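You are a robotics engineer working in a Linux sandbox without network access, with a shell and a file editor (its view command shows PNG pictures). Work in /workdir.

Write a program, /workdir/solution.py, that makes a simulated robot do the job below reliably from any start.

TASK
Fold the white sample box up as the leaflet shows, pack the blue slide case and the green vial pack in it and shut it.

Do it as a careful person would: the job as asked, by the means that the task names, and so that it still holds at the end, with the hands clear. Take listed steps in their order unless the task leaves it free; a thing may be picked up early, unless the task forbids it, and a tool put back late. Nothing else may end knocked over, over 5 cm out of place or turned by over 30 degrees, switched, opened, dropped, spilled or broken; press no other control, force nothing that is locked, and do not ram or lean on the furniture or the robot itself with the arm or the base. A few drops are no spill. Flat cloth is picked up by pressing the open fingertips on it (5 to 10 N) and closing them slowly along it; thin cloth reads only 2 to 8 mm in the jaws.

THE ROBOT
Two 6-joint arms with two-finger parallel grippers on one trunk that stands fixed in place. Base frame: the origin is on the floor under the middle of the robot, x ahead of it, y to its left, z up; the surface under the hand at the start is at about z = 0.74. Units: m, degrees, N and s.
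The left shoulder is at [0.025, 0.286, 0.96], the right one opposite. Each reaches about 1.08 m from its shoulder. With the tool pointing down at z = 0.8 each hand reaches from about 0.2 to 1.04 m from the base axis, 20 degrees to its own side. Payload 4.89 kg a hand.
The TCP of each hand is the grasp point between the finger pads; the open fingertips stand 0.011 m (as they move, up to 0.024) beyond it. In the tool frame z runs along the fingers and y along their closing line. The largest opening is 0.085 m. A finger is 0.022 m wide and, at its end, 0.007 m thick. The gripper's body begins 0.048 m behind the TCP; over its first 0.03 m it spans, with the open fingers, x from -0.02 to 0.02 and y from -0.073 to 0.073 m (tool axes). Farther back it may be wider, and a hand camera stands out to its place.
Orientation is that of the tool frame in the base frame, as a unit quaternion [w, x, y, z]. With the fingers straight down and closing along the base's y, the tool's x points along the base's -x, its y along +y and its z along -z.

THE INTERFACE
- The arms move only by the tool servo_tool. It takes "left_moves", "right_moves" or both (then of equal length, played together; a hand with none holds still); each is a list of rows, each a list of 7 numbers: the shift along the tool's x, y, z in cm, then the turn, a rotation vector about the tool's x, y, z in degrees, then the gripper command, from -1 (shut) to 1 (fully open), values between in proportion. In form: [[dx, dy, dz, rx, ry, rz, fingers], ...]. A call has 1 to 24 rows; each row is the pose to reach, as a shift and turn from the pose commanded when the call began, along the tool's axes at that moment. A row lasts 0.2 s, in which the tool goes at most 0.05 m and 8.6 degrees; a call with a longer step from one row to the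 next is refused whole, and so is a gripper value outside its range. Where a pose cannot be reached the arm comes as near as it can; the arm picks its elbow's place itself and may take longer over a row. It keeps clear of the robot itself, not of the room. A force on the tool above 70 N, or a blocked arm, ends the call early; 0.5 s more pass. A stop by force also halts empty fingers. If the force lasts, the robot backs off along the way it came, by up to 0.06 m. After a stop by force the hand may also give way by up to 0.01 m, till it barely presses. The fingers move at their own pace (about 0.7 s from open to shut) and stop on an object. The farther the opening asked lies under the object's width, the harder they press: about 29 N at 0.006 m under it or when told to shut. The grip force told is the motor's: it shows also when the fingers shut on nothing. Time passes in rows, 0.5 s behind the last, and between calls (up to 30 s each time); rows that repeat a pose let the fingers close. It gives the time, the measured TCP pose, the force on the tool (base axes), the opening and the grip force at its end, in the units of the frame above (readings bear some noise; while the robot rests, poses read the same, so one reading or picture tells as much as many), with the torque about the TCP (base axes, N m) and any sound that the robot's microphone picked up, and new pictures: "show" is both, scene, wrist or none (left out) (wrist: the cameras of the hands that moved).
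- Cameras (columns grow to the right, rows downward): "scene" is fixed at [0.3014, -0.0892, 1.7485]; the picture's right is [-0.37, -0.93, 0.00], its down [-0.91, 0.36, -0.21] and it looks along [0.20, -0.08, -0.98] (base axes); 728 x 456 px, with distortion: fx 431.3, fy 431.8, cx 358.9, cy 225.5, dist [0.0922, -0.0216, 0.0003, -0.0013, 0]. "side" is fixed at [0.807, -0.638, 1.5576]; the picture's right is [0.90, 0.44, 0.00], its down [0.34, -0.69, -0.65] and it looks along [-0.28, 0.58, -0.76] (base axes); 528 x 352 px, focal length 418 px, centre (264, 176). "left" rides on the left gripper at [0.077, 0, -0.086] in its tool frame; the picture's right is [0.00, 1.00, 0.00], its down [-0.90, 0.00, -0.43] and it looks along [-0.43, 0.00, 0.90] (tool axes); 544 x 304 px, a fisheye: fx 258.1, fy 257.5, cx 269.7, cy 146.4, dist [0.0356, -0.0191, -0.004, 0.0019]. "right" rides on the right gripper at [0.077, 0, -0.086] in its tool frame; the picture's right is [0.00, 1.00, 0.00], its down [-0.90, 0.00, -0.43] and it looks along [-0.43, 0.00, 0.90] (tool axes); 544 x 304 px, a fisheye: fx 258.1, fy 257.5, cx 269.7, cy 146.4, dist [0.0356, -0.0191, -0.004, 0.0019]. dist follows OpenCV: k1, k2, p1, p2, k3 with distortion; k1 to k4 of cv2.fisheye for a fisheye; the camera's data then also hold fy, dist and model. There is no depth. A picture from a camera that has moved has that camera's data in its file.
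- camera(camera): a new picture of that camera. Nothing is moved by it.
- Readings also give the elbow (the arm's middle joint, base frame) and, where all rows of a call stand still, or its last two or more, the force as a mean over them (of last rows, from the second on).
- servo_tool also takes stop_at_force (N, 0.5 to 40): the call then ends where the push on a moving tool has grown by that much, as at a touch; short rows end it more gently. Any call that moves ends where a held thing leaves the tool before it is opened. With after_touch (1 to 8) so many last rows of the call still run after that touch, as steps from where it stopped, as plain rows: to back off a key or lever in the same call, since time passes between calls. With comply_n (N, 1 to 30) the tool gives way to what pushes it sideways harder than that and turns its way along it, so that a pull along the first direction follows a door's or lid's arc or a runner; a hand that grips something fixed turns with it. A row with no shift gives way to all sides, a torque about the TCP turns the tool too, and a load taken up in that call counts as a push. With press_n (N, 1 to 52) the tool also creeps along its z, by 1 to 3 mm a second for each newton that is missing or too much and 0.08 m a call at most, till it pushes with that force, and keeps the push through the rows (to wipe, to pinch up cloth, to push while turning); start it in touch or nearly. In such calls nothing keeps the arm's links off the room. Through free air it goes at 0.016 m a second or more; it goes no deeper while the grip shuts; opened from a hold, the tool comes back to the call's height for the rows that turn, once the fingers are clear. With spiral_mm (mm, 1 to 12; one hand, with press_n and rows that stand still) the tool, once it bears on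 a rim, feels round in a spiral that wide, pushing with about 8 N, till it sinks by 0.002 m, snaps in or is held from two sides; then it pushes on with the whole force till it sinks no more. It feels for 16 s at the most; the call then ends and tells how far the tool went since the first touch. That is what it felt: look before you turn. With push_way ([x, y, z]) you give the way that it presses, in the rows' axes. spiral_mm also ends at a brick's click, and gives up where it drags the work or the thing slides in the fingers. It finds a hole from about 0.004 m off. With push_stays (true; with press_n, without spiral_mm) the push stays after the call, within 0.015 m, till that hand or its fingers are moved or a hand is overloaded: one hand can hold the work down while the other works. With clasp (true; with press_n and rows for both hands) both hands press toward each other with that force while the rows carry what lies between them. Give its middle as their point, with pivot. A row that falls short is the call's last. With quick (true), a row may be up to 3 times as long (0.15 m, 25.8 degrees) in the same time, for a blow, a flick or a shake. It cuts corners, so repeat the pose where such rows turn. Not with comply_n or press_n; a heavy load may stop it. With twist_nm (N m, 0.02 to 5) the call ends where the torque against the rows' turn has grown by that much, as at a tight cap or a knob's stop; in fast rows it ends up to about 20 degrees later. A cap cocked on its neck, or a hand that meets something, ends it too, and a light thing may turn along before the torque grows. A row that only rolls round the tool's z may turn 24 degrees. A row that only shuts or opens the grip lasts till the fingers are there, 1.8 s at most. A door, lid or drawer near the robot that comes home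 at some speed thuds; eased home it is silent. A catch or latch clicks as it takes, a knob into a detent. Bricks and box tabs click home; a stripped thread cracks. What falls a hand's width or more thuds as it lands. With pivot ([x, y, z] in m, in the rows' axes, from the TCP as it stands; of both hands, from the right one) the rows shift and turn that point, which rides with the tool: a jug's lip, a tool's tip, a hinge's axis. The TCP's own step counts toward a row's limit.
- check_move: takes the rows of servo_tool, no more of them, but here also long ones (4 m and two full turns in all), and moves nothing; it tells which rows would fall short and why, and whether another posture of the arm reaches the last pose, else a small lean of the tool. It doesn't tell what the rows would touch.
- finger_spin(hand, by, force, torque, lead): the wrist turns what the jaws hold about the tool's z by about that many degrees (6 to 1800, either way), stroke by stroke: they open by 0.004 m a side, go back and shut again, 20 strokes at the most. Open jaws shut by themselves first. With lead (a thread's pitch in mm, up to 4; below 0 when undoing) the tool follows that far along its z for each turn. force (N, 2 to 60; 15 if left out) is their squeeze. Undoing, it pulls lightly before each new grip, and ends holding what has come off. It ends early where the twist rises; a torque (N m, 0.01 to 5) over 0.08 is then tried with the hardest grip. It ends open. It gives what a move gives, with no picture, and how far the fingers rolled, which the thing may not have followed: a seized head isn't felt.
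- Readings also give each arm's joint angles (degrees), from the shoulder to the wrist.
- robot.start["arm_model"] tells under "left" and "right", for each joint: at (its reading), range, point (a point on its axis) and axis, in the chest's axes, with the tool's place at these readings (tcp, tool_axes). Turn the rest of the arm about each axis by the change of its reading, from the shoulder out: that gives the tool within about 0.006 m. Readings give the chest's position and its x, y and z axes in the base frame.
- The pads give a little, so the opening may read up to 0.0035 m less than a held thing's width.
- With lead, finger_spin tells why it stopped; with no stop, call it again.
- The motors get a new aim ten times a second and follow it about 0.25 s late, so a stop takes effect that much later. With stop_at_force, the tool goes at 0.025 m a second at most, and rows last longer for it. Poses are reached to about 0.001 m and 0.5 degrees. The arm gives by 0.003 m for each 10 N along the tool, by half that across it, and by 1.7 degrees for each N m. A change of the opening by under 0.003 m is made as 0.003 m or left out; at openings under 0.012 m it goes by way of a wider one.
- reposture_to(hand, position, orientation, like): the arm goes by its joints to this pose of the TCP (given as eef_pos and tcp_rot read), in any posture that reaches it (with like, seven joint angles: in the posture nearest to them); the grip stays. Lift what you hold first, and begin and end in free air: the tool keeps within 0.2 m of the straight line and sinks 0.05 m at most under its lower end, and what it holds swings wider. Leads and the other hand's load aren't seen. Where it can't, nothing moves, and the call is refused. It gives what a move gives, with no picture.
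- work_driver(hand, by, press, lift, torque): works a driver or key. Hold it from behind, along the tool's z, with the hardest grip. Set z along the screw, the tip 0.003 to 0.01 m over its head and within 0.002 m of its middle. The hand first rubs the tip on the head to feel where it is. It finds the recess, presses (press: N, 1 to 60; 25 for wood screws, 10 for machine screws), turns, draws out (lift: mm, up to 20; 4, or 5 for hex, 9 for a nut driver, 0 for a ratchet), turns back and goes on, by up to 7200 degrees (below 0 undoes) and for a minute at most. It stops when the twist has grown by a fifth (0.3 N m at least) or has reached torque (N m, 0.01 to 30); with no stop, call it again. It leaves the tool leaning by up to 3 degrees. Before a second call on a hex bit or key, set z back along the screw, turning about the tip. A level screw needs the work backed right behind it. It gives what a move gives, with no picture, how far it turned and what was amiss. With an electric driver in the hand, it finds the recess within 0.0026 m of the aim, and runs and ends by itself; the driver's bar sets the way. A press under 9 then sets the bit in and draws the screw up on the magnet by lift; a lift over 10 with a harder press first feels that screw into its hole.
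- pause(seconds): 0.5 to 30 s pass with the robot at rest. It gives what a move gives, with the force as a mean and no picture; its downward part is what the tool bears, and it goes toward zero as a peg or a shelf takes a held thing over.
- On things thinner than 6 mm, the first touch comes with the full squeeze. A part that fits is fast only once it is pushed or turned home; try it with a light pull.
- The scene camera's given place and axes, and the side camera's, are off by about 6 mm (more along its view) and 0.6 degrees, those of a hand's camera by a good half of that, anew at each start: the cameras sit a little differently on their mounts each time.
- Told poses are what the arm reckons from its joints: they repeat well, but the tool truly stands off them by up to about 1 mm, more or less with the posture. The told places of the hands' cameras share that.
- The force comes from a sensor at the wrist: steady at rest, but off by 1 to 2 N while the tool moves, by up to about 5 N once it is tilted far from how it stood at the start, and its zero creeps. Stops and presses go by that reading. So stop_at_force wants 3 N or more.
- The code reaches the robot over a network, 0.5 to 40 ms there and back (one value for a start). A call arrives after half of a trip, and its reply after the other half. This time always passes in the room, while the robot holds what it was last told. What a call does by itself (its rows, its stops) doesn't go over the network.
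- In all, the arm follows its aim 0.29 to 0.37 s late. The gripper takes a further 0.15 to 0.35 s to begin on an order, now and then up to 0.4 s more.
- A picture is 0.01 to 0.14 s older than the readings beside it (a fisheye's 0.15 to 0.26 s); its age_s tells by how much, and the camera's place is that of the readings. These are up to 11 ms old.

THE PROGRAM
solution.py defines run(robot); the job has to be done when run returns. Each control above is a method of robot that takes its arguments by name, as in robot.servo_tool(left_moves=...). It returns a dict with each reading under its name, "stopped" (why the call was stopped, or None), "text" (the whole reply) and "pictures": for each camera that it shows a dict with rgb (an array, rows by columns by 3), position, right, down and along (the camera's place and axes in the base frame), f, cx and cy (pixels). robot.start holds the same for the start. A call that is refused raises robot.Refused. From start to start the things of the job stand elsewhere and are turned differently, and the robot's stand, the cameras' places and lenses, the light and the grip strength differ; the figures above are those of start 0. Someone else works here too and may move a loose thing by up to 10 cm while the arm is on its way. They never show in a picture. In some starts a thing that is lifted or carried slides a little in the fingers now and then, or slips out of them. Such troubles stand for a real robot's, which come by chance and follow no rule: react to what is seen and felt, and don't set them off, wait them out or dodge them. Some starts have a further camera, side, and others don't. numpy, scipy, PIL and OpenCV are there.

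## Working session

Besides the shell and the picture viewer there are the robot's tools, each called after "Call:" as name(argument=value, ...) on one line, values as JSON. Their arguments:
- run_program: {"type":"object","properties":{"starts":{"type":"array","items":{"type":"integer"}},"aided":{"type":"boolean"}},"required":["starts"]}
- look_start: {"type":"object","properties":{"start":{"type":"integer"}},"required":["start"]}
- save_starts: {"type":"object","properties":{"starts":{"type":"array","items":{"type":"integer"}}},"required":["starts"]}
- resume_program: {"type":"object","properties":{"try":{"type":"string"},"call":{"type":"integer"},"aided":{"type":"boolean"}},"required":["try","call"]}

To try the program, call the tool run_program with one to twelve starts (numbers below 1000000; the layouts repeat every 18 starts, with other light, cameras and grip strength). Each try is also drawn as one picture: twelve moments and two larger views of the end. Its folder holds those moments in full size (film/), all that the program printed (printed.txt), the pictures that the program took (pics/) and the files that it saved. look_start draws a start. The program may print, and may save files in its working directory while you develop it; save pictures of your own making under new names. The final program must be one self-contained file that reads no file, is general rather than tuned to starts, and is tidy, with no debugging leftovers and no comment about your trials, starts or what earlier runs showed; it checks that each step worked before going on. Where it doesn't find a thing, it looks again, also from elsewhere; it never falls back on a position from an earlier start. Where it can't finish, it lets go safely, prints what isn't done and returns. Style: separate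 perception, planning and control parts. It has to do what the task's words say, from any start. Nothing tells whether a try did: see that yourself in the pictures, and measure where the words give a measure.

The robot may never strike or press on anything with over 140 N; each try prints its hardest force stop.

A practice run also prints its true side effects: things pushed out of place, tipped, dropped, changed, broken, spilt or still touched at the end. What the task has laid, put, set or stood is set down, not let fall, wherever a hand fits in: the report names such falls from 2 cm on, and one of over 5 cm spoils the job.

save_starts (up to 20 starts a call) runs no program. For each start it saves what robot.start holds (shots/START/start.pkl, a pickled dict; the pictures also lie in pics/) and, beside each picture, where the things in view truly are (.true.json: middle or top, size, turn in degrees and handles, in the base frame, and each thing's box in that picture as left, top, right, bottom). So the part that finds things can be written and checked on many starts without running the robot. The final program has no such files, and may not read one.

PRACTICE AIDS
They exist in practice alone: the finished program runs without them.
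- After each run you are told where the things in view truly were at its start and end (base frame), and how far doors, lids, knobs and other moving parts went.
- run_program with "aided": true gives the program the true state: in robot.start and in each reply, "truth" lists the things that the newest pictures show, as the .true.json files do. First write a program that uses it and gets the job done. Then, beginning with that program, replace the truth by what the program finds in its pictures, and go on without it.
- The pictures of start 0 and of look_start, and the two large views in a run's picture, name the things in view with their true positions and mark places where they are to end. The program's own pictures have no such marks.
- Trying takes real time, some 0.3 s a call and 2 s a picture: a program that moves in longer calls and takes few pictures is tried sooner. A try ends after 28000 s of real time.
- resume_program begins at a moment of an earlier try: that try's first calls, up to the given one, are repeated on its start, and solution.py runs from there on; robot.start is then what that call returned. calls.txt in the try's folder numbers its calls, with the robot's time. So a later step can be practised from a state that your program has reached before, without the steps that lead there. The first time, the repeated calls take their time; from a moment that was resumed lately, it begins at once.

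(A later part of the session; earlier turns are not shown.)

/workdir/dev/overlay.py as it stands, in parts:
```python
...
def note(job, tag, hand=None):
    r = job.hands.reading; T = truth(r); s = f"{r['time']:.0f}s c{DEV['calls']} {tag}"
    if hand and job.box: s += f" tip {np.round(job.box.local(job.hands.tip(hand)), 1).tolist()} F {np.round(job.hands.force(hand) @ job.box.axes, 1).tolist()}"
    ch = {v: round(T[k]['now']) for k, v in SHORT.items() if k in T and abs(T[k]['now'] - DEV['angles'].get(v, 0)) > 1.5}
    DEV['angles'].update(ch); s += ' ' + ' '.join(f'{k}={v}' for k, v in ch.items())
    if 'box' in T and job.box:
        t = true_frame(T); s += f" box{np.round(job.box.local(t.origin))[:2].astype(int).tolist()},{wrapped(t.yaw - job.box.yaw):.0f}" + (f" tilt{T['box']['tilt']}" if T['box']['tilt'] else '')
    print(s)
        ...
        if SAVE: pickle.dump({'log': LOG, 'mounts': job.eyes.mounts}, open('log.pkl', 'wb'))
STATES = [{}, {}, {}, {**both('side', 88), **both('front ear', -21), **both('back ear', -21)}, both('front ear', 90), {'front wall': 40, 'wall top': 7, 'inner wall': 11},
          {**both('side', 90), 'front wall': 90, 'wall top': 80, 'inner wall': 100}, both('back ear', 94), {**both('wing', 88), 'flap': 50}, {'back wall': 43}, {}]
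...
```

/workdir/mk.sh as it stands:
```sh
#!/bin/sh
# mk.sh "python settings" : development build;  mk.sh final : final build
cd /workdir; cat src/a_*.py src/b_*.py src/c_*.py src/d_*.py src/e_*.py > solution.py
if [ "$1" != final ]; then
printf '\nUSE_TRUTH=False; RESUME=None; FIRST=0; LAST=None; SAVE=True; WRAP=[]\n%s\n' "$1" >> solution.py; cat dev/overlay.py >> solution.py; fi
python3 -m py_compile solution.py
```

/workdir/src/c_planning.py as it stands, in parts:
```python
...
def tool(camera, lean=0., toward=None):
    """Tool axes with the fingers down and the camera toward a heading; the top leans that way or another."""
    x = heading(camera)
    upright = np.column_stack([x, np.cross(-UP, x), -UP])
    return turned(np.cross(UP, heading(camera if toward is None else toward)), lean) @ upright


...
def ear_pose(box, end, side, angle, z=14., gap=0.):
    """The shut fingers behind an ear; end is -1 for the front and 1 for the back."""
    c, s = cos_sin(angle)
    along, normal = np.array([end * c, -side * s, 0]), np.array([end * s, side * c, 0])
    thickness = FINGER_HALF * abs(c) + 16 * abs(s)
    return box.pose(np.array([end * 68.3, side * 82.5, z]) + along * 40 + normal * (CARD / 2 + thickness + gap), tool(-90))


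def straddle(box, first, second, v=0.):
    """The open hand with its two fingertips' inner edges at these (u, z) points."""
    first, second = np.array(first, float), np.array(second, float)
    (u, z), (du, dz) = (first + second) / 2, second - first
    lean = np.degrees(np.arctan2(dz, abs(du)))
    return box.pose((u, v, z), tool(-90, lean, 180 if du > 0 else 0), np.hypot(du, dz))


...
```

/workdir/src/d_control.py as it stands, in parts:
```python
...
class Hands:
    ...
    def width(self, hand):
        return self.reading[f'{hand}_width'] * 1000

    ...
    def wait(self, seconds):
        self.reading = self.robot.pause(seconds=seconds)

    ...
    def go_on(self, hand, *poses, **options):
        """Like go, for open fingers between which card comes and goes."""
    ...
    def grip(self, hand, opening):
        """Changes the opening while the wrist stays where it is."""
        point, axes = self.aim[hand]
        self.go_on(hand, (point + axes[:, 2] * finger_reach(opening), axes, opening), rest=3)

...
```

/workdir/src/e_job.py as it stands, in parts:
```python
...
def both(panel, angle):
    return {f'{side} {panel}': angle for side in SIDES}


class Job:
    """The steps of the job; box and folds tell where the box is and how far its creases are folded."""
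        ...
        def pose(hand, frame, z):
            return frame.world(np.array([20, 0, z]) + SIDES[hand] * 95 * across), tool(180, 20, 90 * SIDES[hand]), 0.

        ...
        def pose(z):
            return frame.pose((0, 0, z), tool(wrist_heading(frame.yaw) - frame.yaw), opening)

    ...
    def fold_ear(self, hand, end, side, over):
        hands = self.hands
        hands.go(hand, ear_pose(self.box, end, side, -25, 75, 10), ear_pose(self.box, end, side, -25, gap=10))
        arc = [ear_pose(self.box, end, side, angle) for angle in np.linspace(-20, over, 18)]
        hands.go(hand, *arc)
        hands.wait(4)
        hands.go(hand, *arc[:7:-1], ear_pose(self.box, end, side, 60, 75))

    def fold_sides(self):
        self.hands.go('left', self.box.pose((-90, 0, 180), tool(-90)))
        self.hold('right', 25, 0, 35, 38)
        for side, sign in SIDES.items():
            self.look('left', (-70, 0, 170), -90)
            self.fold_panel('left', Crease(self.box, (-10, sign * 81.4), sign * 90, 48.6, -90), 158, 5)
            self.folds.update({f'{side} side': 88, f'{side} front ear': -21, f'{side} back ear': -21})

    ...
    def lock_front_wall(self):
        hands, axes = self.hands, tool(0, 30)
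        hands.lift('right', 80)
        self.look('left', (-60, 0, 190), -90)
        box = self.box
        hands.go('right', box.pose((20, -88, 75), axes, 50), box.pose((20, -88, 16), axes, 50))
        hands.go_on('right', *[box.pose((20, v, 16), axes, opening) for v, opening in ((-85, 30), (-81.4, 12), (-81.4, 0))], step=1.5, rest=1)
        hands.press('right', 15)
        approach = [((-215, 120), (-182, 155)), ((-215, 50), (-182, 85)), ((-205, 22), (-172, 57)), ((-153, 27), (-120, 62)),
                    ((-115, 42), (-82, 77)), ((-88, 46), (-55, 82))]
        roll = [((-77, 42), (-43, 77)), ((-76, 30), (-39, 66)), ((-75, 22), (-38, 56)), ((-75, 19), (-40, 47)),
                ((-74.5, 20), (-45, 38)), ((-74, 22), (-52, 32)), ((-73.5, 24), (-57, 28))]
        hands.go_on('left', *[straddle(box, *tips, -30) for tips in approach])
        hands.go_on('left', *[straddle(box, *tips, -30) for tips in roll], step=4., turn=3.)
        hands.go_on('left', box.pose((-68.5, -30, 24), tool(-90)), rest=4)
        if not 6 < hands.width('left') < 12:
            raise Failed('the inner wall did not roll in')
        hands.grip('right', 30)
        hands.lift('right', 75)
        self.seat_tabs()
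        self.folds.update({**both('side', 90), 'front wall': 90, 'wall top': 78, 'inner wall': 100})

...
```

```bash
cd /workdir && python3 - <<'E'
p='src/e_job.py'; s=open(p).read()
s=s.replace("""                ((-74.5, 20), (-45, 38)), ((-74, 22), (-52, 32)), ((-73.5, 24), (-57, 28))]""","""                ((-74.5, 17), (-43, 37)), ((-74, 18), (-48, 30)), ((-73.5, 25), (-56, 30))]""")
s=s.replace("box.pose((-68.5, -30, 24), tool(-90)), rest=4)","box.pose((-68.5, -30, 32), tool(-90)), rest=4)")
open(p,'w').write(s)
E
./mk.sh "USE_TRUTH=True; RESUME='031_start0'; FIRST=5; LAST=6; WRAP=['seat_tabs']"; cat > dev/tr.sh <<'E'
#!/bin/sh
# tr.sh N [pattern to drop]: tail of newest trace
d=$(ls -d /workdir/runs/* | tail -1); tail -$1 $d/trace.txt | sed -E "s/ ($2)=-?[0-9]+//g; s/STOP stopped in row [0-9]+ \([a-z ]+\): /STOP /" | cut -c1-170
E
chmod +x dev/tr.sh
```

```text
(no output)
```

Call:
resume_program(try="033_start0", call=148, aided=true)

```text
start 0: the program ran to its end; ended at 336 s after 24 calls; force stops 0; side effects: sp box front is still touched; sp box inner is still touched; sp box right side is still touched; picture: runs/034_start0/film.png
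truly, at the start (base frame, m): white sample box middle [0.448, -0.075, 0.741], turned -95.0 degrees; blue slide case middle [0.475, 0.128, 0.749], turned 173.0 degrees; white sample box inside top [0.45, -0.075, 0.743], turned -95.0 degrees; green vial pack middle [0.47, -0.372, 0.749], turned -134.0 degrees; white sample box right back ear middle [0.533, -0.189, 0.741], turned to 0.0 degrees (shut 90.0, open 0.0); white sample box right side middle [0.438, -0.18, 0.741], turned to -0.0 degrees (shut 90.0, open 0.0); white sample box right lid wing middle [0.628, -0.187, 0.741], turned to 0.0 degrees (shut 90.0, open 0.0); white sample box left back ear middle [0.553, 0.021, 0.741], turned to 0.0 degrees (shut 90.0, open 0.0); white sample box left lid wing middle [0.646, 0.002, 0.741], turned to 0.0 degrees (shut 90.0, open 0.0); white sample box left side middle [0.458, 0.031, 0.741], turned to -0.0 degrees (shut 90.0, open 0.0); white sample box right front ear middle [0.341, -0.171, 0.741], turned to -0.0 degrees (shut 90.0, open 0.0); white sample box lid middle [0.634, -0.092, 0.741], turned to -0.0 degrees (shut 90.0, open 0.0); white sample box back wall middle [0.544, -0.084, 0.741], turned to -0.0 degrees (shut 90.0, open 0.0); box leaflet middle [0.916, -0.014, 0.873], turned -80.0 degrees; white sample box lid flap middle [0.719, -0.1, 0.741], turned to 0.0 degrees (shut 90.0, open 0.0); white sample box left front ear middle [0.361, 0.04, 0.741], turned to -0.0 degrees (shut 90.0, open 0.0)
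truly, at the end (base frame, m): white sample box middle [0.537, 0.015, 0.744], turned -176.0 degrees; blue slide case middle [0.469, 0.29, 0.749], turned 173.0 degrees; white sample box inside top [0.537, 0.014, 0.745], turned -176.0 degrees; green vial pack middle [0.399, -0.381, 0.749], turned -134.0 degrees; white sample box wall top middle [0.531, 0.084, 0.792], turned to 97.1 degrees (shut 90.0, open 0.0); white sample box right side middle [0.456, 0.009, 0.766], turned to 90.6 degrees (shut 90.0, open 0.0); white sample box right front ear middle [0.48, 0.08, 0.767], turned to 89.6 degrees (shut 90.0, open 0.0); white sample box inner wall middle [0.533, 0.072, 0.769], turned to 61.9 degrees (shut 90.0, open 0.0); white sample box front wall middle [0.532, 0.087, 0.768], turned to 88.7 degrees (shut 90.0, open 0.0); white sample box right back ear middle [0.453, -0.085, 0.765], turned to -20.3 degrees (shut 90.0, open 0.0); white sample box left front ear middle [0.584, 0.087, 0.769], turned to 89.5 degrees (shut 90.0, open 0.0); white sample box back wall middle [0.544, -0.08, 0.743], turned to 0.9 degrees (shut 90.0, open 0.0); white sample box left side middle [0.618, 0.021, 0.769], turned to 90.1 degrees (shut 90.0, open 0.0); white sample box right lid wing middle [0.456, -0.18, 0.742], turned to 0.1 degrees (shut 90.0, open 0.0); white sample box lid middle [0.551, -0.17, 0.744], turned to -0.1 degrees (shut 90.0, open 0.0); white sample box left back ear middle [0.635, -0.071, 0.769], turned to -22.3 degrees (shut 90.0, open 0.0)
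truly, parts that move: white sample box right back ear turns from 90 (shut) to 0 (open) degrees: 0 at the start, -20.4 to 0 on the way, -20.3 at the end; white sample box right side turns from 90 (shut) to 0 (open) degrees: -0 at the start, -0 to 90.6 on the way, 90.6 at the end; white sample box right lid wing turns from 90 (shut) to 0 (open) degrees: 0 at the start, 0 to 0.1 on the way, 0.1 at the end; white sample box left back ear turns from 90 (shut) to 0 (open) degrees: 0 at the start, -22.4 to 0 on the way, -22.3 at the end; white sample box left lid wing turns from 90 (shut) to 0 (open) degrees: 0 at the start, 0 to 0.1 on the way, 0.1 at the end; white sample box left side turns from 90 (shut) to 0 (open) degrees: -0 at the start, -0 to 90.1 on the way, 90.1 at the end; white sample box right front ear turns from 90 (shut) to 0 (open) degrees: -0 at the start, -20.4 to 155.3 on the way, 89.6 at the end; white sample box lid turns from 90 (shut) to 0 (open) degrees: -0 at the start, -0.2 to -0 on the way, -0.1 at the end
  fit ([0.0, 0.4], np.float64(-0.0)) 336s c24 FAILED in roll the inner wall in and click its tabs home: the inner wall did not roll in Ls=90 Rs=91 Lfe=90 Rfe=90 Lbe=-22 Rbe=-20 fw=89 wt=97 iw=62 box[-2, 1],0 tilt1
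```

```bash
cd /workdir && dev/tr.sh 26 "Lbe|Rbe|Lfe|Rfe"
```

```text
c1 304s r [22.3, -2.3, 73.2] F[-0.1, -1.7, -0.6] w0 Ls=84 Rs=83 fw=39 wt=8 iw=11
c2 308s l [-59.7, 1.1, 190.1] F[0.4, -0.0, -0.1] w0 Ls=84 Rs=83 fw=39 wt=8 iw=11
c4 310s r [19.8, -88.2, 15.6] F[-0.1, -1.7, 0.3] w50 Ls=84 Rs=83 fw=39 wt=8 iw=11
c5 311s r [20.2, -84.8, 15.6] F[-0.3, -1.5, 0.1] w30 Ls=84 Rs=83 fw=39 wt=8 iw=11
c6 312s r [20.2, -81.7, 16.0] F[-0.1, -1.6, -0.1] w12 Ls=84 Rs=83 fw=39 wt=8 iw=11
c7 314s r [19.5, -81.5, 16.4] F[-0.0, -1.7, -0.3] w3 Ls=84 Rs=90 fw=39 wt=8 iw=11
c8 316s r [19.4, -81.3, 16.1] F[0.2, -4.5, 13.3] w3 Ls=84 Rs=90 fw=39 wt=8 iw=11
c9 317s l [-198.1, -29.6, 138.3] F[3.2, -1.4, 2.6] w48 Ls=84 Rs=90 fw=39 wt=8 iw=11
c10 318s l [-198.3, -30.3, 68.1] F[3.3, -1.9, 1.5] w48 Ls=84 Rs=90 fw=39 wt=8 iw=11
c11 319s l [-188.3, -30.1, 40.5] F[2.3, -1.1, 1.6] w48 Ls=84 Rs=90 fw=39 wt=8 iw=11
c12 320s l [-136.7, -29.9, 44.8] F[1.9, -0.9, 1.7] w48 Ls=84 Rs=90 fw=52 wt=9 iw=11
c13 321s l [-98.4, -29.6, 60.0] F[0.9, -1.4, 2.2] w48 Ls=84 Rs=90 fw=78 wt=11 iw=12
c14 322s l [-72.3, -29.6, 64.4] F[-0.1, -1.3, 2.0] w48 Ls=84 Rs=90 fw=90 wt=15 iw=17
c15 324s l [-60.2, -30.0, 60.8] F[-0.2, -2.0, 4.2] w49 Ls=84 Rs=90 fw=91 wt=25 iw=24
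c16 325s l [-57.6, -29.8, 49.7] F[-0.6, -2.1, 5.4] w52 Ls=84 Rs=90 fw=91 wt=40 iw=25
c17 327s l [-56.2, -29.5, 41.0] F[3.4, -1.4, 6.9] w50 Ls=84 Rs=90 fw=90 wt=57 iw=25
c18 328s l [-57.3, -29.7, 35.1] F[2.9, -1.2, 5.2] w46 Ls=86 Rs=90 fw=87 wt=73 iw=25
c19 330s l [-58.3, -29.4, 29.6] F[2.4, 0.3, 3.4] w37 Ls=89 Rs=90 fw=87 wt=94 iw=22 STOP the held thing left the tool; 
c20 330s l [-58.3, -29.5, 28.3] F[2.0, -0.7, 5.5] w36 Ls=90 Rs=90 fw=87 wt=96 iw=22
c21 332s l [-60.1, -29.9, 26.5] F[2.6, 0.4, 2.5] w30 Ls=90 Rs=90 fw=88 wt=97 iw=35 STOP the held thing left the tool; 
c22 333s l [-60.4, -29.7, 25.8] F[3.8, -1.6, 5.9] w29 Ls=90 Rs=90 fw=88 wt=97 iw=37
c23 334s l [-64.6, -30.5, 25.9] F[3.4, 0.2, -0.1] w20 Ls=90 Rs=90 fw=89 wt=97 iw=57
c24 336s l [-66.8, -29.8, 29.4] F[5.7, -0.8, -6.8] w17 Ls=90 Rs=91 fw=89 wt=97 iw=62
```

```bash
cd /workdir && cat >> dev/overlay.py <<'E'
if 'EXP' in globals():
    Job.steps = lambda self: [('exp', lambda: EXP(self))] * 12
    LAST = FIRST + 1
E
cat > dev/x1.py <<'E'
USE_TRUTH=True; RESUME='031_start0'; FIRST=5
def EXP(job):
    H=job.hands; box=job.box; H.opening['left']=0; H.opening['right']=0
    for i in range(3):
        H.wait(2); note(job, f'wait w{H.width("left"):.1f} g{H.reading["left_gripper_force"]}', 'left')
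    H.grip('left', 30); note(job, f'open w{H.width("left"):.1f}', 'left')
    H.go_on('left', straddle(box,(-74,10),(-44,10),-30), step=4.); note(job, f'down w{H.width("left"):.1f}', 'left')
    for w in (24, 18, 12, 0):
        H.go_on('left', box.pose((-73.3+max(w,9.4)/2,-30,10),tool(-90),w), rest=4); note(job, f'close {w} w{H.width("left"):.1f}', 'left')
    H.wait(2); note(job, f'wait w{H.width("left"):.1f}', 'left')
E
./mk.sh "$(cat dev/x1.py)"
```

```text
(no output)
```

Call:
resume_program(try="033_start0", call=172, aided=true)

```text
start 0: the program ran to its end; ended at 357 s after 10 calls; force stops 0; side effects: sp box front is still touched; sp box inner is still touched; sp box right side is still touched; picture: runs/035_start0/film.png
truly, at the start (base frame, m): white sample box middle [0.448, -0.075, 0.741], turned -95.0 degrees; blue slide case middle [0.475, 0.128, 0.749], turned 173.0 degrees; white sample box inside top [0.45, -0.075, 0.743], turned -95.0 degrees; green vial pack middle [0.47, -0.372, 0.749], turned -134.0 degrees; white sample box right back ear middle [0.533, -0.189, 0.741], turned to 0.0 degrees (shut 90.0, open 0.0); white sample box right side middle [0.438, -0.18, 0.741], turned to -0.0 degrees (shut 90.0, open 0.0); white sample box right lid wing middle [0.628, -0.187, 0.741], turned to 0.0 degrees (shut 90.0, open 0.0); white sample box left back ear middle [0.553, 0.021, 0.741], turned to 0.0 degrees (shut 90.0, open 0.0); white sample box left lid wing middle [0.646, 0.002, 0.741], turned to 0.0 degrees (shut 90.0, open 0.0); white sample box left side middle [0.458, 0.031, 0.741], turned to -0.0 degrees (shut 90.0, open 0.0); white sample box right front ear middle [0.341, -0.171, 0.741], turned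 to -0.0 degrees (shut 90.0, open 0.0); white sample box lid middle [0.634, -0.092, 0.741], turned to -0.0 degrees (shut 90.0, open 0.0); white sample box back wall middle [0.544, -0.084, 0.741], turned to -0.0 degrees (shut 90.0, open 0.0); box leaflet middle [0.916, -0.014, 0.873], turned -80.0 degrees; white sample box lid flap middle [0.719, -0.1, 0.741], turned to 0.0 degrees (shut 90.0, open 0.0); white sample box left front ear middle [0.361, 0.04, 0.741], turned to -0.0 degrees (shut 90.0, open 0.0)
truly, at the end (base frame, m): white sample box middle [0.536, 0.017, 0.741], turned -175.0 degrees; blue slide case middle [0.469, 0.29, 0.749], turned 173.0 degrees; white sample box inside top [0.536, 0.015, 0.743], turned -175.0 degrees; green vial pack middle [0.399, -0.381, 0.749], turned -134.0 degrees; white sample box right front ear middle [0.478, 0.081, 0.766], turned to 89.6 degrees (shut 90.0, open 0.0); white sample box inner wall middle [0.531, 0.082, 0.768], turned to 109.4 degrees (shut 90.0, open 0.0); white sample box front wall middle [0.53, 0.088, 0.766], turned to 90.0 degrees (shut 90.0, open 0.0); white sample box right side middle [0.455, 0.01, 0.766], turned to 89.8 degrees (shut 90.0, open 0.0); white sample box wall top middle [0.531, 0.085, 0.791], turned to 70.8 degrees (shut 90.0, open 0.0); white sample box right back ear middle [0.453, -0.084, 0.765], turned to -20.3 degrees (shut 90.0, open 0.0); white sample box left front ear middle [0.583, 0.089, 0.766], turned to 89.6 degrees (shut 90.0, open 0.0); white sample box back wall middle [0.544, -0.079, 0.741], turned to 0.1 degrees (shut 90.0, open 0.0); white sample box left side middle [0.618, 0.023, 0.766], turned to 88.5 degrees (shut 90.0, open 0.0); white sample box right lid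 wing middle [0.456, -0.18, 0.742], turned to 0.1 degrees (shut 90.0, open 0.0); white sample box lid middle [0.551, -0.169, 0.742], turned to -0.1 degrees (shut 90.0, open 0.0); white sample box left back ear middle [0.635, -0.069, 0.765], turned to -22.3 degrees (shut 90.0, open 0.0)
truly, parts that move: white sample box right back ear turns from 90 (shut) to 0 (open) degrees: 0 at the start, -20.3 to 0 on the way, -20.3 at the end; white sample box right side turns from 90 (shut) to 0 (open) degrees: -0 at the start, -0 to 90.3 on the way, 89.8 at the end; white sample box right lid wing turns from 90 (shut) to 0 (open) degrees: 0 at the start, 0 to 0.1 on the way, 0.1 at the end; white sample box left back ear turns from 90 (shut) to 0 (open) degrees: 0 at the start, -22.3 to 0 on the way, -22.3 at the end; white sample box left lid wing turns from 90 (shut) to 0 (open) degrees: 0 at the start, 0 to 0.1 on the way, 0.1 at the end; white sample box left side turns from 90 (shut) to 0 (open) degrees: -0 at the start, -0 to 90 on the way, 88.5 at the end; white sample box right front ear turns from 90 (shut) to 0 (open) degrees: -0 at the start, -0 to 94.5 on the way, 89.6 at the end; white sample box lid turns from 90 (shut) to 0 (open) degrees: -0 at the start, -0.2 to -0 on the way, -0.1 at the end
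339s c1 wait w17.3 g23.5 tip [-65.5, -29.6, 28.0] F [7.0, -0.7, 11.0] Ls=90 Rs=90 Lfe=90 Rfe=90 Lbe=-22 Rbe=-20 fw=89 wt=98 iw=61 box[0, 0],0
341s c2 wait w17.3 g24.2 tip [-65.5, -29.6, 28.0] F [6.9, -0.7, 10.9]  box[0, 0],0
344s c3 wait w17.3 g23.8 tip [-65.5, -29.6, 28.0] F [7.1, -0.7, 11.0]  box[0, 0],0
346s c4 open w30.4 tip [-65.3, -29.7, 29.4] F [1.6, -0.1, 1.8] wt=93 iw=50 box[0, 0],0
348s c5 down w30.1 tip [-62.6, -30.2, 6.5] F [0.7, -0.4, 3.7] wt=97 iw=61 box[0, 0],-0
349s c6 close 24 w25.9 tip [-62.3, -30.6, 5.7] F [7.4, -0.6, 1.8] iw=64 box[-1, 0],0
351s c7 close 18 w20.0 tip [-66.8, -30.7, 6.3] F [3.9, -1.2, 1.2] wt=80 iw=88 box[-3, 0],1
353s c8 close 12 w12.0 tip [-70.4, -30.7, 6.5] F [3.6, -2.6, 2.9] wt=71 iw=107 box[-2, 0],1
354s c9 close 0 w9.6 tip [-71.1, -30.5, 6.7] F [5.5, -0.6, 2.7] iw=110 box[-2, 0],1
357s c10 wait w9.6 tip [-71.0, -30.5, 6.7] F [6.0, -0.8, 2.1]  box[-2, 0],1
357s c10 == 5 exp  box[-2, 0],1
```

```bash
cd /workdir && python3 - <<'E'
p='src/e_job.py'; s=open(p).read()
s=s.replace("""((-74.5, 17), (-43, 37)), ((-74, 18), (-48, 30)), ((-73.5, 25), (-56, 30))]""","""((-74.5, 14), (-39, 34)), ((-74, 10), (-43, 19)), ((-73.5, 8), (-50, 9)), ((-73.5, 8), (-58, 8))]""")
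s=s.replace("box.pose((-68.5, -30, 32), tool(-90)), rest=4)","box.pose((-68.5, -30, 8), tool(-90)), rest=6)")
open(p,'w').write(s)
E
./mk.sh "USE_TRUTH=True; RESUME='031_start0'; FIRST=5; LAST=9; WRAP=['seat_tabs','fold_ear','fold_panel']"
```

```text
(no output)
```

Call:
resume_program(try="033_start0", call=148, aided=true)

```text
start 0: the program ran to its end; ended at 337 s after 24 calls; force stops 0; side effects: sp box front is still touched; sp box inner is still touched; sp box right side is still touched; picture: runs/036_start0/film.png
truly, at the start (base frame, m): white sample box middle [0.448, -0.075, 0.741], turned -95.0 degrees; blue slide case middle [0.475, 0.128, 0.749], turned 173.0 degrees; white sample box inside top [0.45, -0.075, 0.743], turned -95.0 degrees; green vial pack middle [0.47, -0.372, 0.749], turned -134.0 degrees; white sample box right back ear middle [0.533, -0.189, 0.741], turned to 0.0 degrees (shut 90.0, open 0.0); white sample box right side middle [0.438, -0.18, 0.741], turned to -0.0 degrees (shut 90.0, open 0.0); white sample box right lid wing middle [0.628, -0.187, 0.741], turned to 0.0 degrees (shut 90.0, open 0.0); white sample box left back ear middle [0.553, 0.021, 0.741], turned to 0.0 degrees (shut 90.0, open 0.0); white sample box left lid wing middle [0.646, 0.002, 0.741], turned to 0.0 degrees (shut 90.0, open 0.0); white sample box left side middle [0.458, 0.031, 0.741], turned to -0.0 degrees (shut 90.0, open 0.0); white sample box right front ear middle [0.341, -0.171, 0.741], turned to -0.0 degrees (shut 90.0, open 0.0); white sample box lid middle [0.634, -0.092, 0.741], turned to -0.0 degrees (shut 90.0, open 0.0); white sample box back wall middle [0.544, -0.084, 0.741], turned to -0.0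 degrees (shut 90.0, open 0.0); box leaflet middle [0.916, -0.014, 0.873], turned -80.0 degrees; white sample box lid flap middle [0.719, -0.1, 0.741], turned to 0.0 degrees (shut 90.0, open 0.0); white sample box left front ear middle [0.361, 0.04, 0.741], turned to -0.0 degrees (shut 90.0, open 0.0)
truly, at the end (base frame, m): white sample box middle [0.537, 0.016, 0.741], turned -176.0 degrees; blue slide case middle [0.469, 0.29, 0.749], turned 173.0 degrees; white sample box inside top [0.537, 0.014, 0.743], turned -176.0 degrees; green vial pack middle [0.399, -0.381, 0.749], turned -134.0 degrees; white sample box right front ear middle [0.48, 0.08, 0.765], turned to 89.5 degrees (shut 90.0, open 0.0); white sample box inner wall middle [0.532, 0.073, 0.767], turned to 68.1 degrees (shut 90.0, open 0.0); white sample box front wall middle [0.531, 0.088, 0.766], turned to 88.7 degrees (shut 90.0, open 0.0); white sample box right side middle [0.456, 0.01, 0.766], turned to 90.1 degrees (shut 90.0, open 0.0); white sample box wall top middle [0.532, 0.085, 0.789], turned to 92.7 degrees (shut 90.0, open 0.0); white sample box right back ear middle [0.453, -0.084, 0.765], turned to -20.3 degrees (shut 90.0, open 0.0); white sample box left front ear middle [0.584, 0.088, 0.765], turned to 89.5 degrees (shut 90.0, open 0.0); white sample box back wall middle [0.544, -0.079, 0.741], turned to 0.1 degrees (shut 90.0, open 0.0); white sample box left side middle [0.618, 0.022, 0.766], turned to 90.1 degrees (shut 90.0, open 0.0); white sample box right lid wing middle [0.456, -0.18, 0.742], turned to 0.1 degrees (shut 90.0, open 0.0); white sample box lid middle [0.551, -0.17, 0.742], turned to -0.0 degrees (shut 90.0, open 0.0); white sample box left back ear middle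 [0.635, -0.07, 0.765], turned to -22.3 degrees (shut 90.0, open 0.0)
truly, parts that move: white sample box right back ear turns from 90 (shut) to 0 (open) degrees: 0 at the start, -20.3 to 0 on the way, -20.3 at the end; white sample box right side turns from 90 (shut) to 0 (open) degrees: -0 at the start, -0 to 90.4 on the way, 90.1 at the end; white sample box right lid wing turns from 90 (shut) to 0 (open) degrees: 0 at the start, 0 to 0.1 on the way, 0.1 at the end; white sample box left back ear turns from 90 (shut) to 0 (open) degrees: 0 at the start, -22.3 to 0 on the way, -22.3 at the end; white sample box left lid wing turns from 90 (shut) to 0 (open) degrees: 0 at the start, 0 to 0.1 on the way, 0.1 at the end; white sample box left side turns from 90 (shut) to 0 (open) degrees: -0 at the start, -0 to 90.1 on the way, 90.1 at the end; white sample box right front ear turns from 90 (shut) to 0 (open) degrees: -0 at the start, -0 to 94.5 on the way, 89.5 at the end; white sample box lid turns from 90 (shut) to 0 (open) degrees: -0 at the start, -0.2 to -0 on the way, -0 at the end
  fit ([0.1, 0.2], np.float64(-0.0)) 337s c24 FAILED in roll the inner wall in and click its tabs home: the inner wall did not roll in Ls=90 Rs=90 Lfe=90 Rfe=90 Lbe=-22 Rbe=-20 fw=89 wt=93 iw=68 box[-2, 1],1
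```

```bash
cd /workdir && sed -n '15,42p' runs/036*/trace.txt | sed -E 's/ (Lbe|Rbe|Lfe|Rfe)=-?[0-9]+//g' | cut -c1-150
```

```text
c16 325s l [-57.9, -29.9, 49.8] F[-1.1, -1.9, 5.3] w52 Ls=84 Rs=90 fw=91 wt=40 iw=25
c17 326s l [-56.1, -29.6, 41.5] F[2.8, -1.4, 6.0] w50 Ls=84 Rs=90 fw=89 wt=57 iw=25
c18 328s l [-56.8, -29.8, 35.2] F[2.7, -0.9, 5.6] w46 Ls=86 Rs=90 fw=86 wt=74 iw=25
c19 329s l [-56.9, -30.0, 25.7] F[2.1, -0.1, 5.4] w41 Ls=90 Rs=90 fw=89 wt=95 iw=23
c20 331s l [-57.3, -30.1, 17.8] F[3.7, 0.8, 2.0] w33 Ls=90 Rs=90 fw=89 wt=97 iw=42 STOP stopped in row 5 (left hand): the held thing left the tool; 
c21 332s l [-58.5, -29.9, 15.4] F[3.7, -1.4, 4.2] w33 Ls=90 Rs=90 fw=89 wt=98 iw=46
c22 334s l [-61.5, -29.7, 11.0] F[2.3, -1.2, 9.5] w24 Ls=90 Rs=90 fw=89 wt=98 iw=61
c23 335s l [-62.2, -30.0, 10.9] F[11.0, -0.7, 9.0] w23 Ls=90 Rs=90 fw=89 wt=96 iw=63
c24 337s l [-64.4, -30.3, 11.2] F[14.8, -1.1, 8.9] w22 Ls=90 Rs=90 fw=89 wt=93 iw=68
```

```bash
cd /workdir && python3 - <<'E'
p='src/e_job.py'; s=open(p).read()
s=s.replace("""((-74.5, 14), (-39, 34)), ((-74, 10), (-43, 19)), ((-73.5, 8), (-50, 9)), ((-73.5, 8), (-58, 8))]""","""((-74.5, 17), (-42, 36)), ((-74, 16), (-47, 26)), ((-73.5, 16), (-54, 19))]""")
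s=s.replace("box.pose((-68.5, -30, 8), tool(-90)), rest=6)","box.pose((-68.5, -30, 14), tool(-90)), rest=6)")
s=s.replace("if not 6 < hands.width('left') < 12:","if not 6 < hands.width('left') < 24:")
s=s.replace("48.6, -90), 158, 5)","48.6, -90), 135, 5)")
s=s.replace("self.folds.update({f'{side} side': 88, f'{side} front ear': -21, f'{side} back ear': -21})","self.folds[f'{side} side'] = 77")
s=s.replace("ear_pose(self.box, end, side, -25, 75, 10), ear_pose(self.box, end, side, -25, gap=10)","ear_pose(self.box, end, side, 0, 75, 14), ear_pose(self.box, end, side, 0, gap=14)")
s=s.replace("np.linspace(-20, over, 18)","np.linspace(0, over, 16)").replace("*arc[:7:-1]","*arc[:5:-1]")
open(p,'w').write(s)
p='dev/overlay.py'; s=open(p).read()
s=s.replace("{**both('side', 88), **both('front ear', -21), **both('back ear', -21)}","both('side', 77)")
open(p,'w').write(s)
E
./mk.sh "USE_TRUTH=True; RESUME='031_start0'; FIRST=5; LAST=9; WRAP=['seat_tabs','fold_ear','fold_panel']"
```

```text
(no output)
```

Call:
resume_program(try="031_start0", call=148, aided=true)

```text
start 0: the program ran to its end; ended at 440 s after 82 calls; force stops 1, the hardest at 70 N; side effects: sp box lid is still touched; sp box right dust is still touched; picture: runs/037_start0/film.png
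truly, at the start (base frame, m): white sample box middle [0.448, -0.075, 0.741], turned -95.0 degrees; blue slide case middle [0.475, 0.128, 0.749], turned 173.0 degrees; white sample box inside top [0.45, -0.075, 0.743], turned -95.0 degrees; green vial pack middle [0.47, -0.372, 0.749], turned -134.0 degrees; white sample box right back ear middle [0.533, -0.189, 0.741], turned to 0.0 degrees (shut 90.0, open 0.0); white sample box right side middle [0.438, -0.18, 0.741], turned to -0.0 degrees (shut 90.0, open 0.0); white sample box right lid wing middle [0.628, -0.187, 0.741], turned to 0.0 degrees (shut 90.0, open 0.0); white sample box left back ear middle [0.553, 0.021, 0.741], turned to 0.0 degrees (shut 90.0, open 0.0); white sample box left lid wing middle [0.646, 0.002, 0.741], turned to 0.0 degrees (shut 90.0, open 0.0); white sample box left side middle [0.458, 0.031, 0.741], turned to -0.0 degrees (shut 90.0, open 0.0); white sample box right front ear middle [0.341, -0.171, 0.741], turned to -0.0 degrees (shut 90.0, open 0.0); white sample box lid middle [0.634, -0.092, 0.741], turned to -0.0 degrees (shut 90.0, open 0.0); white sample box back wall middle [0.544, -0.084, 0.741], turned to -0.0 degrees (shut 90.0, open 0.0); box leaflet middle [0.916, -0.014, 0.873], turned -80.0 degrees; white sample box lid flap middle [0.719, -0.1, 0.741], turned to 0.0 degrees (shut 90.0, open 0.0); white sample box left front ear middle [0.361, 0.04, 0.741], turned to -0.0 degrees (shut 90.0, open 0.0)
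truly, at the end (base frame, m): white sample box middle [0.538, 0.023, 0.741], turned -172.0 degrees; blue slide case middle [0.469, 0.29, 0.749], turned 173.0 degrees; white sample box inside top [0.538, 0.021, 0.743], turned -172.0 degrees; green vial pack middle [0.399, -0.381, 0.749], turned -134.0 degrees; white sample box right lid wing middle [0.469, -0.177, 0.742], turned to 0.1 degrees (shut 90.0, open 0.0); white sample box back wall middle [0.551, -0.072, 0.741], turned to -0.0 degrees (shut 90.0, open 0.0); white sample box lid middle [0.563, -0.162, 0.741], turned to 0.0 degrees (shut 90.0, open 0.0); white sample box right back ear middle [0.492, -0.049, 0.766], turned to 95.6 degrees (shut 90.0, open 0.0); white sample box left back ear middle [0.601, -0.035, 0.766], turned to 94.1 degrees (shut 90.0, open 0.0); white sample box left lid wing middle [0.639, -0.154, 0.76], turned to 90.1 degrees (shut 90.0, open 0.0); white sample box lid flap middle [0.574, -0.247, 0.742], turned to 0.0 degrees (shut 90.0, open 0.0); white sample box right side middle [0.457, 0.012, 0.766], turned to 89.8 degrees (shut 90.0, open 0.0); white sample box left side middle [0.619, 0.034, 0.766], turned to 88.8 degrees (shut 90.0, open 0.0); white sample box inner wall middle [0.529, 0.087, 0.767], turned to 97.1 degrees (shut 90.0, open 0.0); white sample box wall top middle [0.529, 0.091, 0.79], turned to 81.9 degrees (shut 90.0, open 0.0); white sample box front wall middle [0.528, 0.094, 0.766], turned to 89.5 degrees (shut 90.0, open 0.0)
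truly, parts that move: white sample box right back ear turns from 90 (shut) to 0 (open) degrees: 0 at the start, -0.4 to 164.9 on the way, 95.6 at the end; white sample box right side turns from 90 (shut) to 0 (open) degrees: -0 at the start, -0 to 134.3 on the way, 89.8 at the end; white sample box right lid wing turns from 90 (shut) to 0 (open) degrees: 0 at the start, 0 to 0.4 on the way, 0.1 at the end; white sample box left back ear turns from 90 (shut) to 0 (open) degrees: 0 at the start, -2.6 to 162.2 on the way, 94.1 at the end; white sample box left lid wing turns from 90 (shut) to 0 (open) degrees: 0 at the start, 0 to 153.9 on the way, 90.1 at the end; white sample box left side turns from 90 (shut) to 0 (open) degrees: -0 at the start, -0 to 135.7 on the way, 88.8 at the end; white sample box right front ear turns from 90 (shut) to 0 (open) degrees: -0 at the start, -0.4 to 152.4 on the way, 89.6 at the end; white sample box lid turns from 90 (shut) to 0 (open) degrees: -0 at the start, -0.2 to 0.2 on the way, 0 at the end
  fit ([0.4, -0.7], np.float64(-0.0)) 356s c37 seat_tabs Ls=89 Rs=90 Lfe=90 Rfe=90 fw=90 wt=79 iw=100 box[-1, -1],-0
356s c37 == 5 roll the inner wall in and click its tabs home  box[-1, -1],-0
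  fit ([-0.3, 0.7], np.float64(0.0)) 376s c45 fold_ear Lbe=94 wt=82 iw=97 box[0, 0],0
389s c49 fold_ear Rbe=96 box[0, 1],-0
389s c49 == 6 fold the back ears in  box[0, 1],-0
  fit ([0.4, 0.6], np.float64(0.3)) 425s c69 fold_panel Lw=90 box[1, 2],-0
  fit ([0.4, 0.3], np.float64(-0.2)) 440s c82 FAILED in crease the lid's wings and flap: the panel's edge was not felt  box[-5, 1],5
```

```bash
cd /workdir && sed -n '15,42p' runs/037*/trace.txt | sed -E 's/ (Lbe|Rbe|Lfe|Rfe)=-?[0-9]+//g' | cut -c1-150
```

```text
c16 324s l [-58.7, -30.6, 51.0] F[-1.2, -0.5, 6.5] w53 Ls=77 Rs=90 fw=91 wt=20 iw=45
c17 326s l [-57.0, -30.2, 41.4] F[1.8, -2.6, 6.4] w50 Ls=79 Rs=90 fw=91 wt=21 iw=64
c18 326s l [-57.2, -30.3, 37.1] F[3.1, 0.2, 8.1] w46 Ls=80 Rs=90 fw=90 wt=18 iw=80
c19 328s l [-57.6, -30.4, 34.2] F[2.8, -1.2, 15.5] w39 Ls=81 Rs=90 fw=90 wt=16 iw=95
c20 330s l [-58.8, -30.1, 30.4] F[2.9, -3.6, 21.9] w30 Ls=83 Rs=90 fw=90 wt=24 iw=106
c21 332s l [-62.9, -30.0, 25.0] F[0.8, -1.1, 14.4] w22 Ls=86 Rs=90 fw=89 wt=39 iw=113
c22 334s l [-68.9, -29.9, 18.3] F[0.2, 0.3, 8.4] w9 Ls=88 Rs=90 fw=91 wt=58 iw=121
c23 336s r [20.4, -81.6, 11.2] F[-0.3, -1.2, -0.1] w30 Ls=88 Rs=90 fw=90 wt=59 iw=120
c24 338s r [21.1, -81.8, 86.6] F[-0.5, -1.1, -0.4] w30 Ls=88 Rs=90 fw=90 wt=59 iw=120
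c25 340s r [-69.5, 60.8, 61.2] F[-0.1, 0.3, -0.6] w0 Ls=88 Rs=90 fw=90 wt=60 iw=120
c26 341s r [-69.8, 60.8, 55.4] F[0.3, -2.1, 6.9] w0 Ls=88 Rs=90 fw=90 wt=60 iw=120
c27 342s r [-69.9, 60.9, 55.2] F[0.9, -3.7, 13.0] w0 Ls=88 Rs=90 fw=90 wt=60 iw=119
c28 343s r [-70.0, 60.9, 55.0] F[1.5, -5.1, 17.6] w0 Ls=88 Rs=90 fw=90 wt=60 iw=119
c29 344s r [-70.2, 61.0, 54.9] F[2.0, -6.7, 24.0] w0 Ls=88 Rs=90 fw=90 wt=61 iw=119
c30 345s r [-69.9, 61.1, 54.8] F[0.8, -7.3, 30.5] w0 Ls=88 Rs=90 fw=90 wt=61 iw=118
c31 346s r [-70.0, 61.2, 54.6] F[1.6, -6.4, 36.2] w0 Ls=88 Rs=90 fw=90 wt=63 iw=117
c32 347s r [-69.8, 61.3, 53.3] F[3.4, -7.8, 40.9] w0 Ls=88 Rs=90 fw=90 wt=73 iw=107
c33 348s r [-69.9, 61.2, 52.6] F[5.2, -10.2, 44.5] w0 Ls=89 Rs=90 fw=90 wt=80 iw=100 HEARD: click, click
c34 349s r [-70.0, 60.1, 81.7] F[-0.3, -0.9, -0.6] w0 Ls=89 Rs=90 fw=90 wt=80 iw=100
c35 353s r [150.6, -0.1, 169.2] F[-0.3, -0.7, 0.1] w0 Ls=89 Rs=90 fw=90 wt=80 iw=100
c36 355s l [-68.6, -30.4, 15.2] F[0.6, -0.3, -0.7] w30 Ls=89 Rs=90 fw=90 wt=79 iw=100
c37 356s l [-68.9, -30.8, 85.3] F[0.4, -0.5, -0.8] w30 Ls=89 Rs=90 fw=90 wt=79 iw=100
c38 360s l [-24.1, 0.6, 12.6] F[3.1, -2.5, 3.7] w0 Ls=89 Rs=90 fw=90 wt=79 iw=100
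c39 361s l [-24.6, 1.0, 8.9] F[4.1, -5.3, 26.0] w0 Ls=89 Rs=90 fw=90 wt=81 iw=98
c40 362s r [129.9, -0.7, 169.6] F[0.3, -0.4, 0.7] w0 Ls=89 Rs=90 fw=90 wt=81 iw=98
c42 365s r [108.3, 109.2, 14.1] F[-0.2, -0.9, 0.9] w0 Ls=89 Rs=90 fw=90 wt=81 iw=98
c43 368s r [33.5, 56.6, 13.8] F[0.0, -1.4, 0.6] w0 Ls=89 Rs=90 fw=90 wt=82 iw=98
c45 376s r [106.5, 58.3, 74.6] F[-0.3, -0.8, 0.2] w0 Ls=89 Rs=90 fw=90 wt=82 iw=97
```

```bash
cd /workdir && dev/tr.sh 32 "Lbe|Lfe|Rfe|Ls|Rs|fw|wt|iw"
```

```text
c47 382s r [33.1, -57.2, 13.8] F[0.2, -0.2, 0.1] w0 Rbe=165
c49 389s r [106.7, -58.4, 74.6] F[-0.4, -0.6, -0.2] w0 Rbe=96
c50 391s r [250.5, -0.6, 169.3] F[-0.6, -0.8, 0.3] w0 Rbe=96
c51 393s l [-21.3, 1.8, 80.6] F[1.7, -0.9, 1.2] w0 Rbe=96
c52 395s l [144.8, 0.2, 13.2] F[2.1, -0.9, 1.6] w0 Rbe=96
c53 396s l [144.9, 0.4, 6.7] F[-3.0, -8.9, 38.3] w0 Rbe=96
c54 398s r [240.0, 0.1, 148.8] F[-0.3, -0.6, 0.6] w0 Rbe=96
c56 401s r [208.1, 135.3, 5.0] F[-0.2, -0.8, 0.5] w0 Rbe=96
c57 402s r [208.2, 136.1, 0.4] F[-0.4, 0.2, 2.1] w0 Rbe=96 STOP the force on the tool changed
c58 403s r [207.4, 128.7, 0.5] F[-0.1, 0.2, 1.7] w0 Rbe=96
c59 404s r [207.9, 128.4, 1.0] F[-2.2, 8.7, 0.7] w0 Rbe=96
c60 406s r [208.1, 128.4, 0.9] F[-1.6, 11.0, 1.0] w0 Rbe=96
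c61 407s r [208.4, 127.9, 2.4] F[-1.4, 11.0, 0.0] w0 Rbe=96 Lw=3
c62 408s r [208.7, 127.6, 6.3] F[0.2, 10.3, -0.8] w0 Rbe=96 Lw=9
c63 409s r [209.1, 126.2, 11.8] F[-0.4, 11.5, -0.7] w0 Rbe=96 Lw=17
c64 410s r [209.1, 123.8, 18.4] F[-0.1, 13.2, 1.8] w0 Rbe=96 Lw=27
c65 411s r [209.2, 120.1, 24.6] F[1.6, 9.9, 2.8] w0 Rbe=96 Lw=38
c66 412s r [208.5, 133.7, 2.3] F[-0.4, -0.8, 0.9] w0 Rbe=96 Lw=14
c67 417s r [208.4, 62.8, 15.8] F[-0.3, 0.2, 4.4] w0 Rbe=96 Lw=153
c69 425s r [208.4, 116.4, 75.0] F[-0.0, -0.6, 0.3] w0 Rbe=96 Lw=90
c70 427s r [239.9, 0.5, 150.2] F[-0.5, -0.3, -0.1] w0 Rbe=96 Lw=90
c72 430s r [207.5, -135.9, 5.9] F[-0.4, -0.7, 0.8] w0 Rbe=96 Lw=90
c73 431s r [208.0, -134.9, 0.4] F[-0.3, -0.9, 2.7] w0 Rbe=96 Lw=90 STOP the force on the tool passed 
c74 432s r [208.0, -130.1, 0.4] F[0.2, -1.9, 4.6] w0 Rbe=96 Lw=90
c75 433s r [207.9, -126.8, 0.6] F[0.6, -5.4, 5.1] w0 Rbe=96 Lw=90
c76 434s r [208.2, -124.3, 0.5] F[0.8, -6.3, 5.1] w0 Rbe=96 Lw=90
c77 435s r [208.5, -122.2, 0.5] F[0.8, -6.6, 5.7] w0 Rbe=96 Lw=90
c78 436s r [208.1, -119.2, 0.4] F[1.1, -6.5, 5.2] w0 Rbe=96 Lw=90
c79 437s r [208.5, -117.5, 0.4] F[0.9, -6.9, 6.0] w0 Rbe=96 Lw=90
c80 438s r [208.1, -115.6, 0.5] F[1.1, -6.7, 5.9] w0 Rbe=96 Lw=90
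c81 439s r [208.3, -112.4, 0.5] F[1.9, -6.4, 5.9] w0 Rbe=96 Lw=90
c82 440s r [208.6, -110.0, 0.4] F[1.9, -5.8, 4.8] w0 Rbe=96 Lw=90
```

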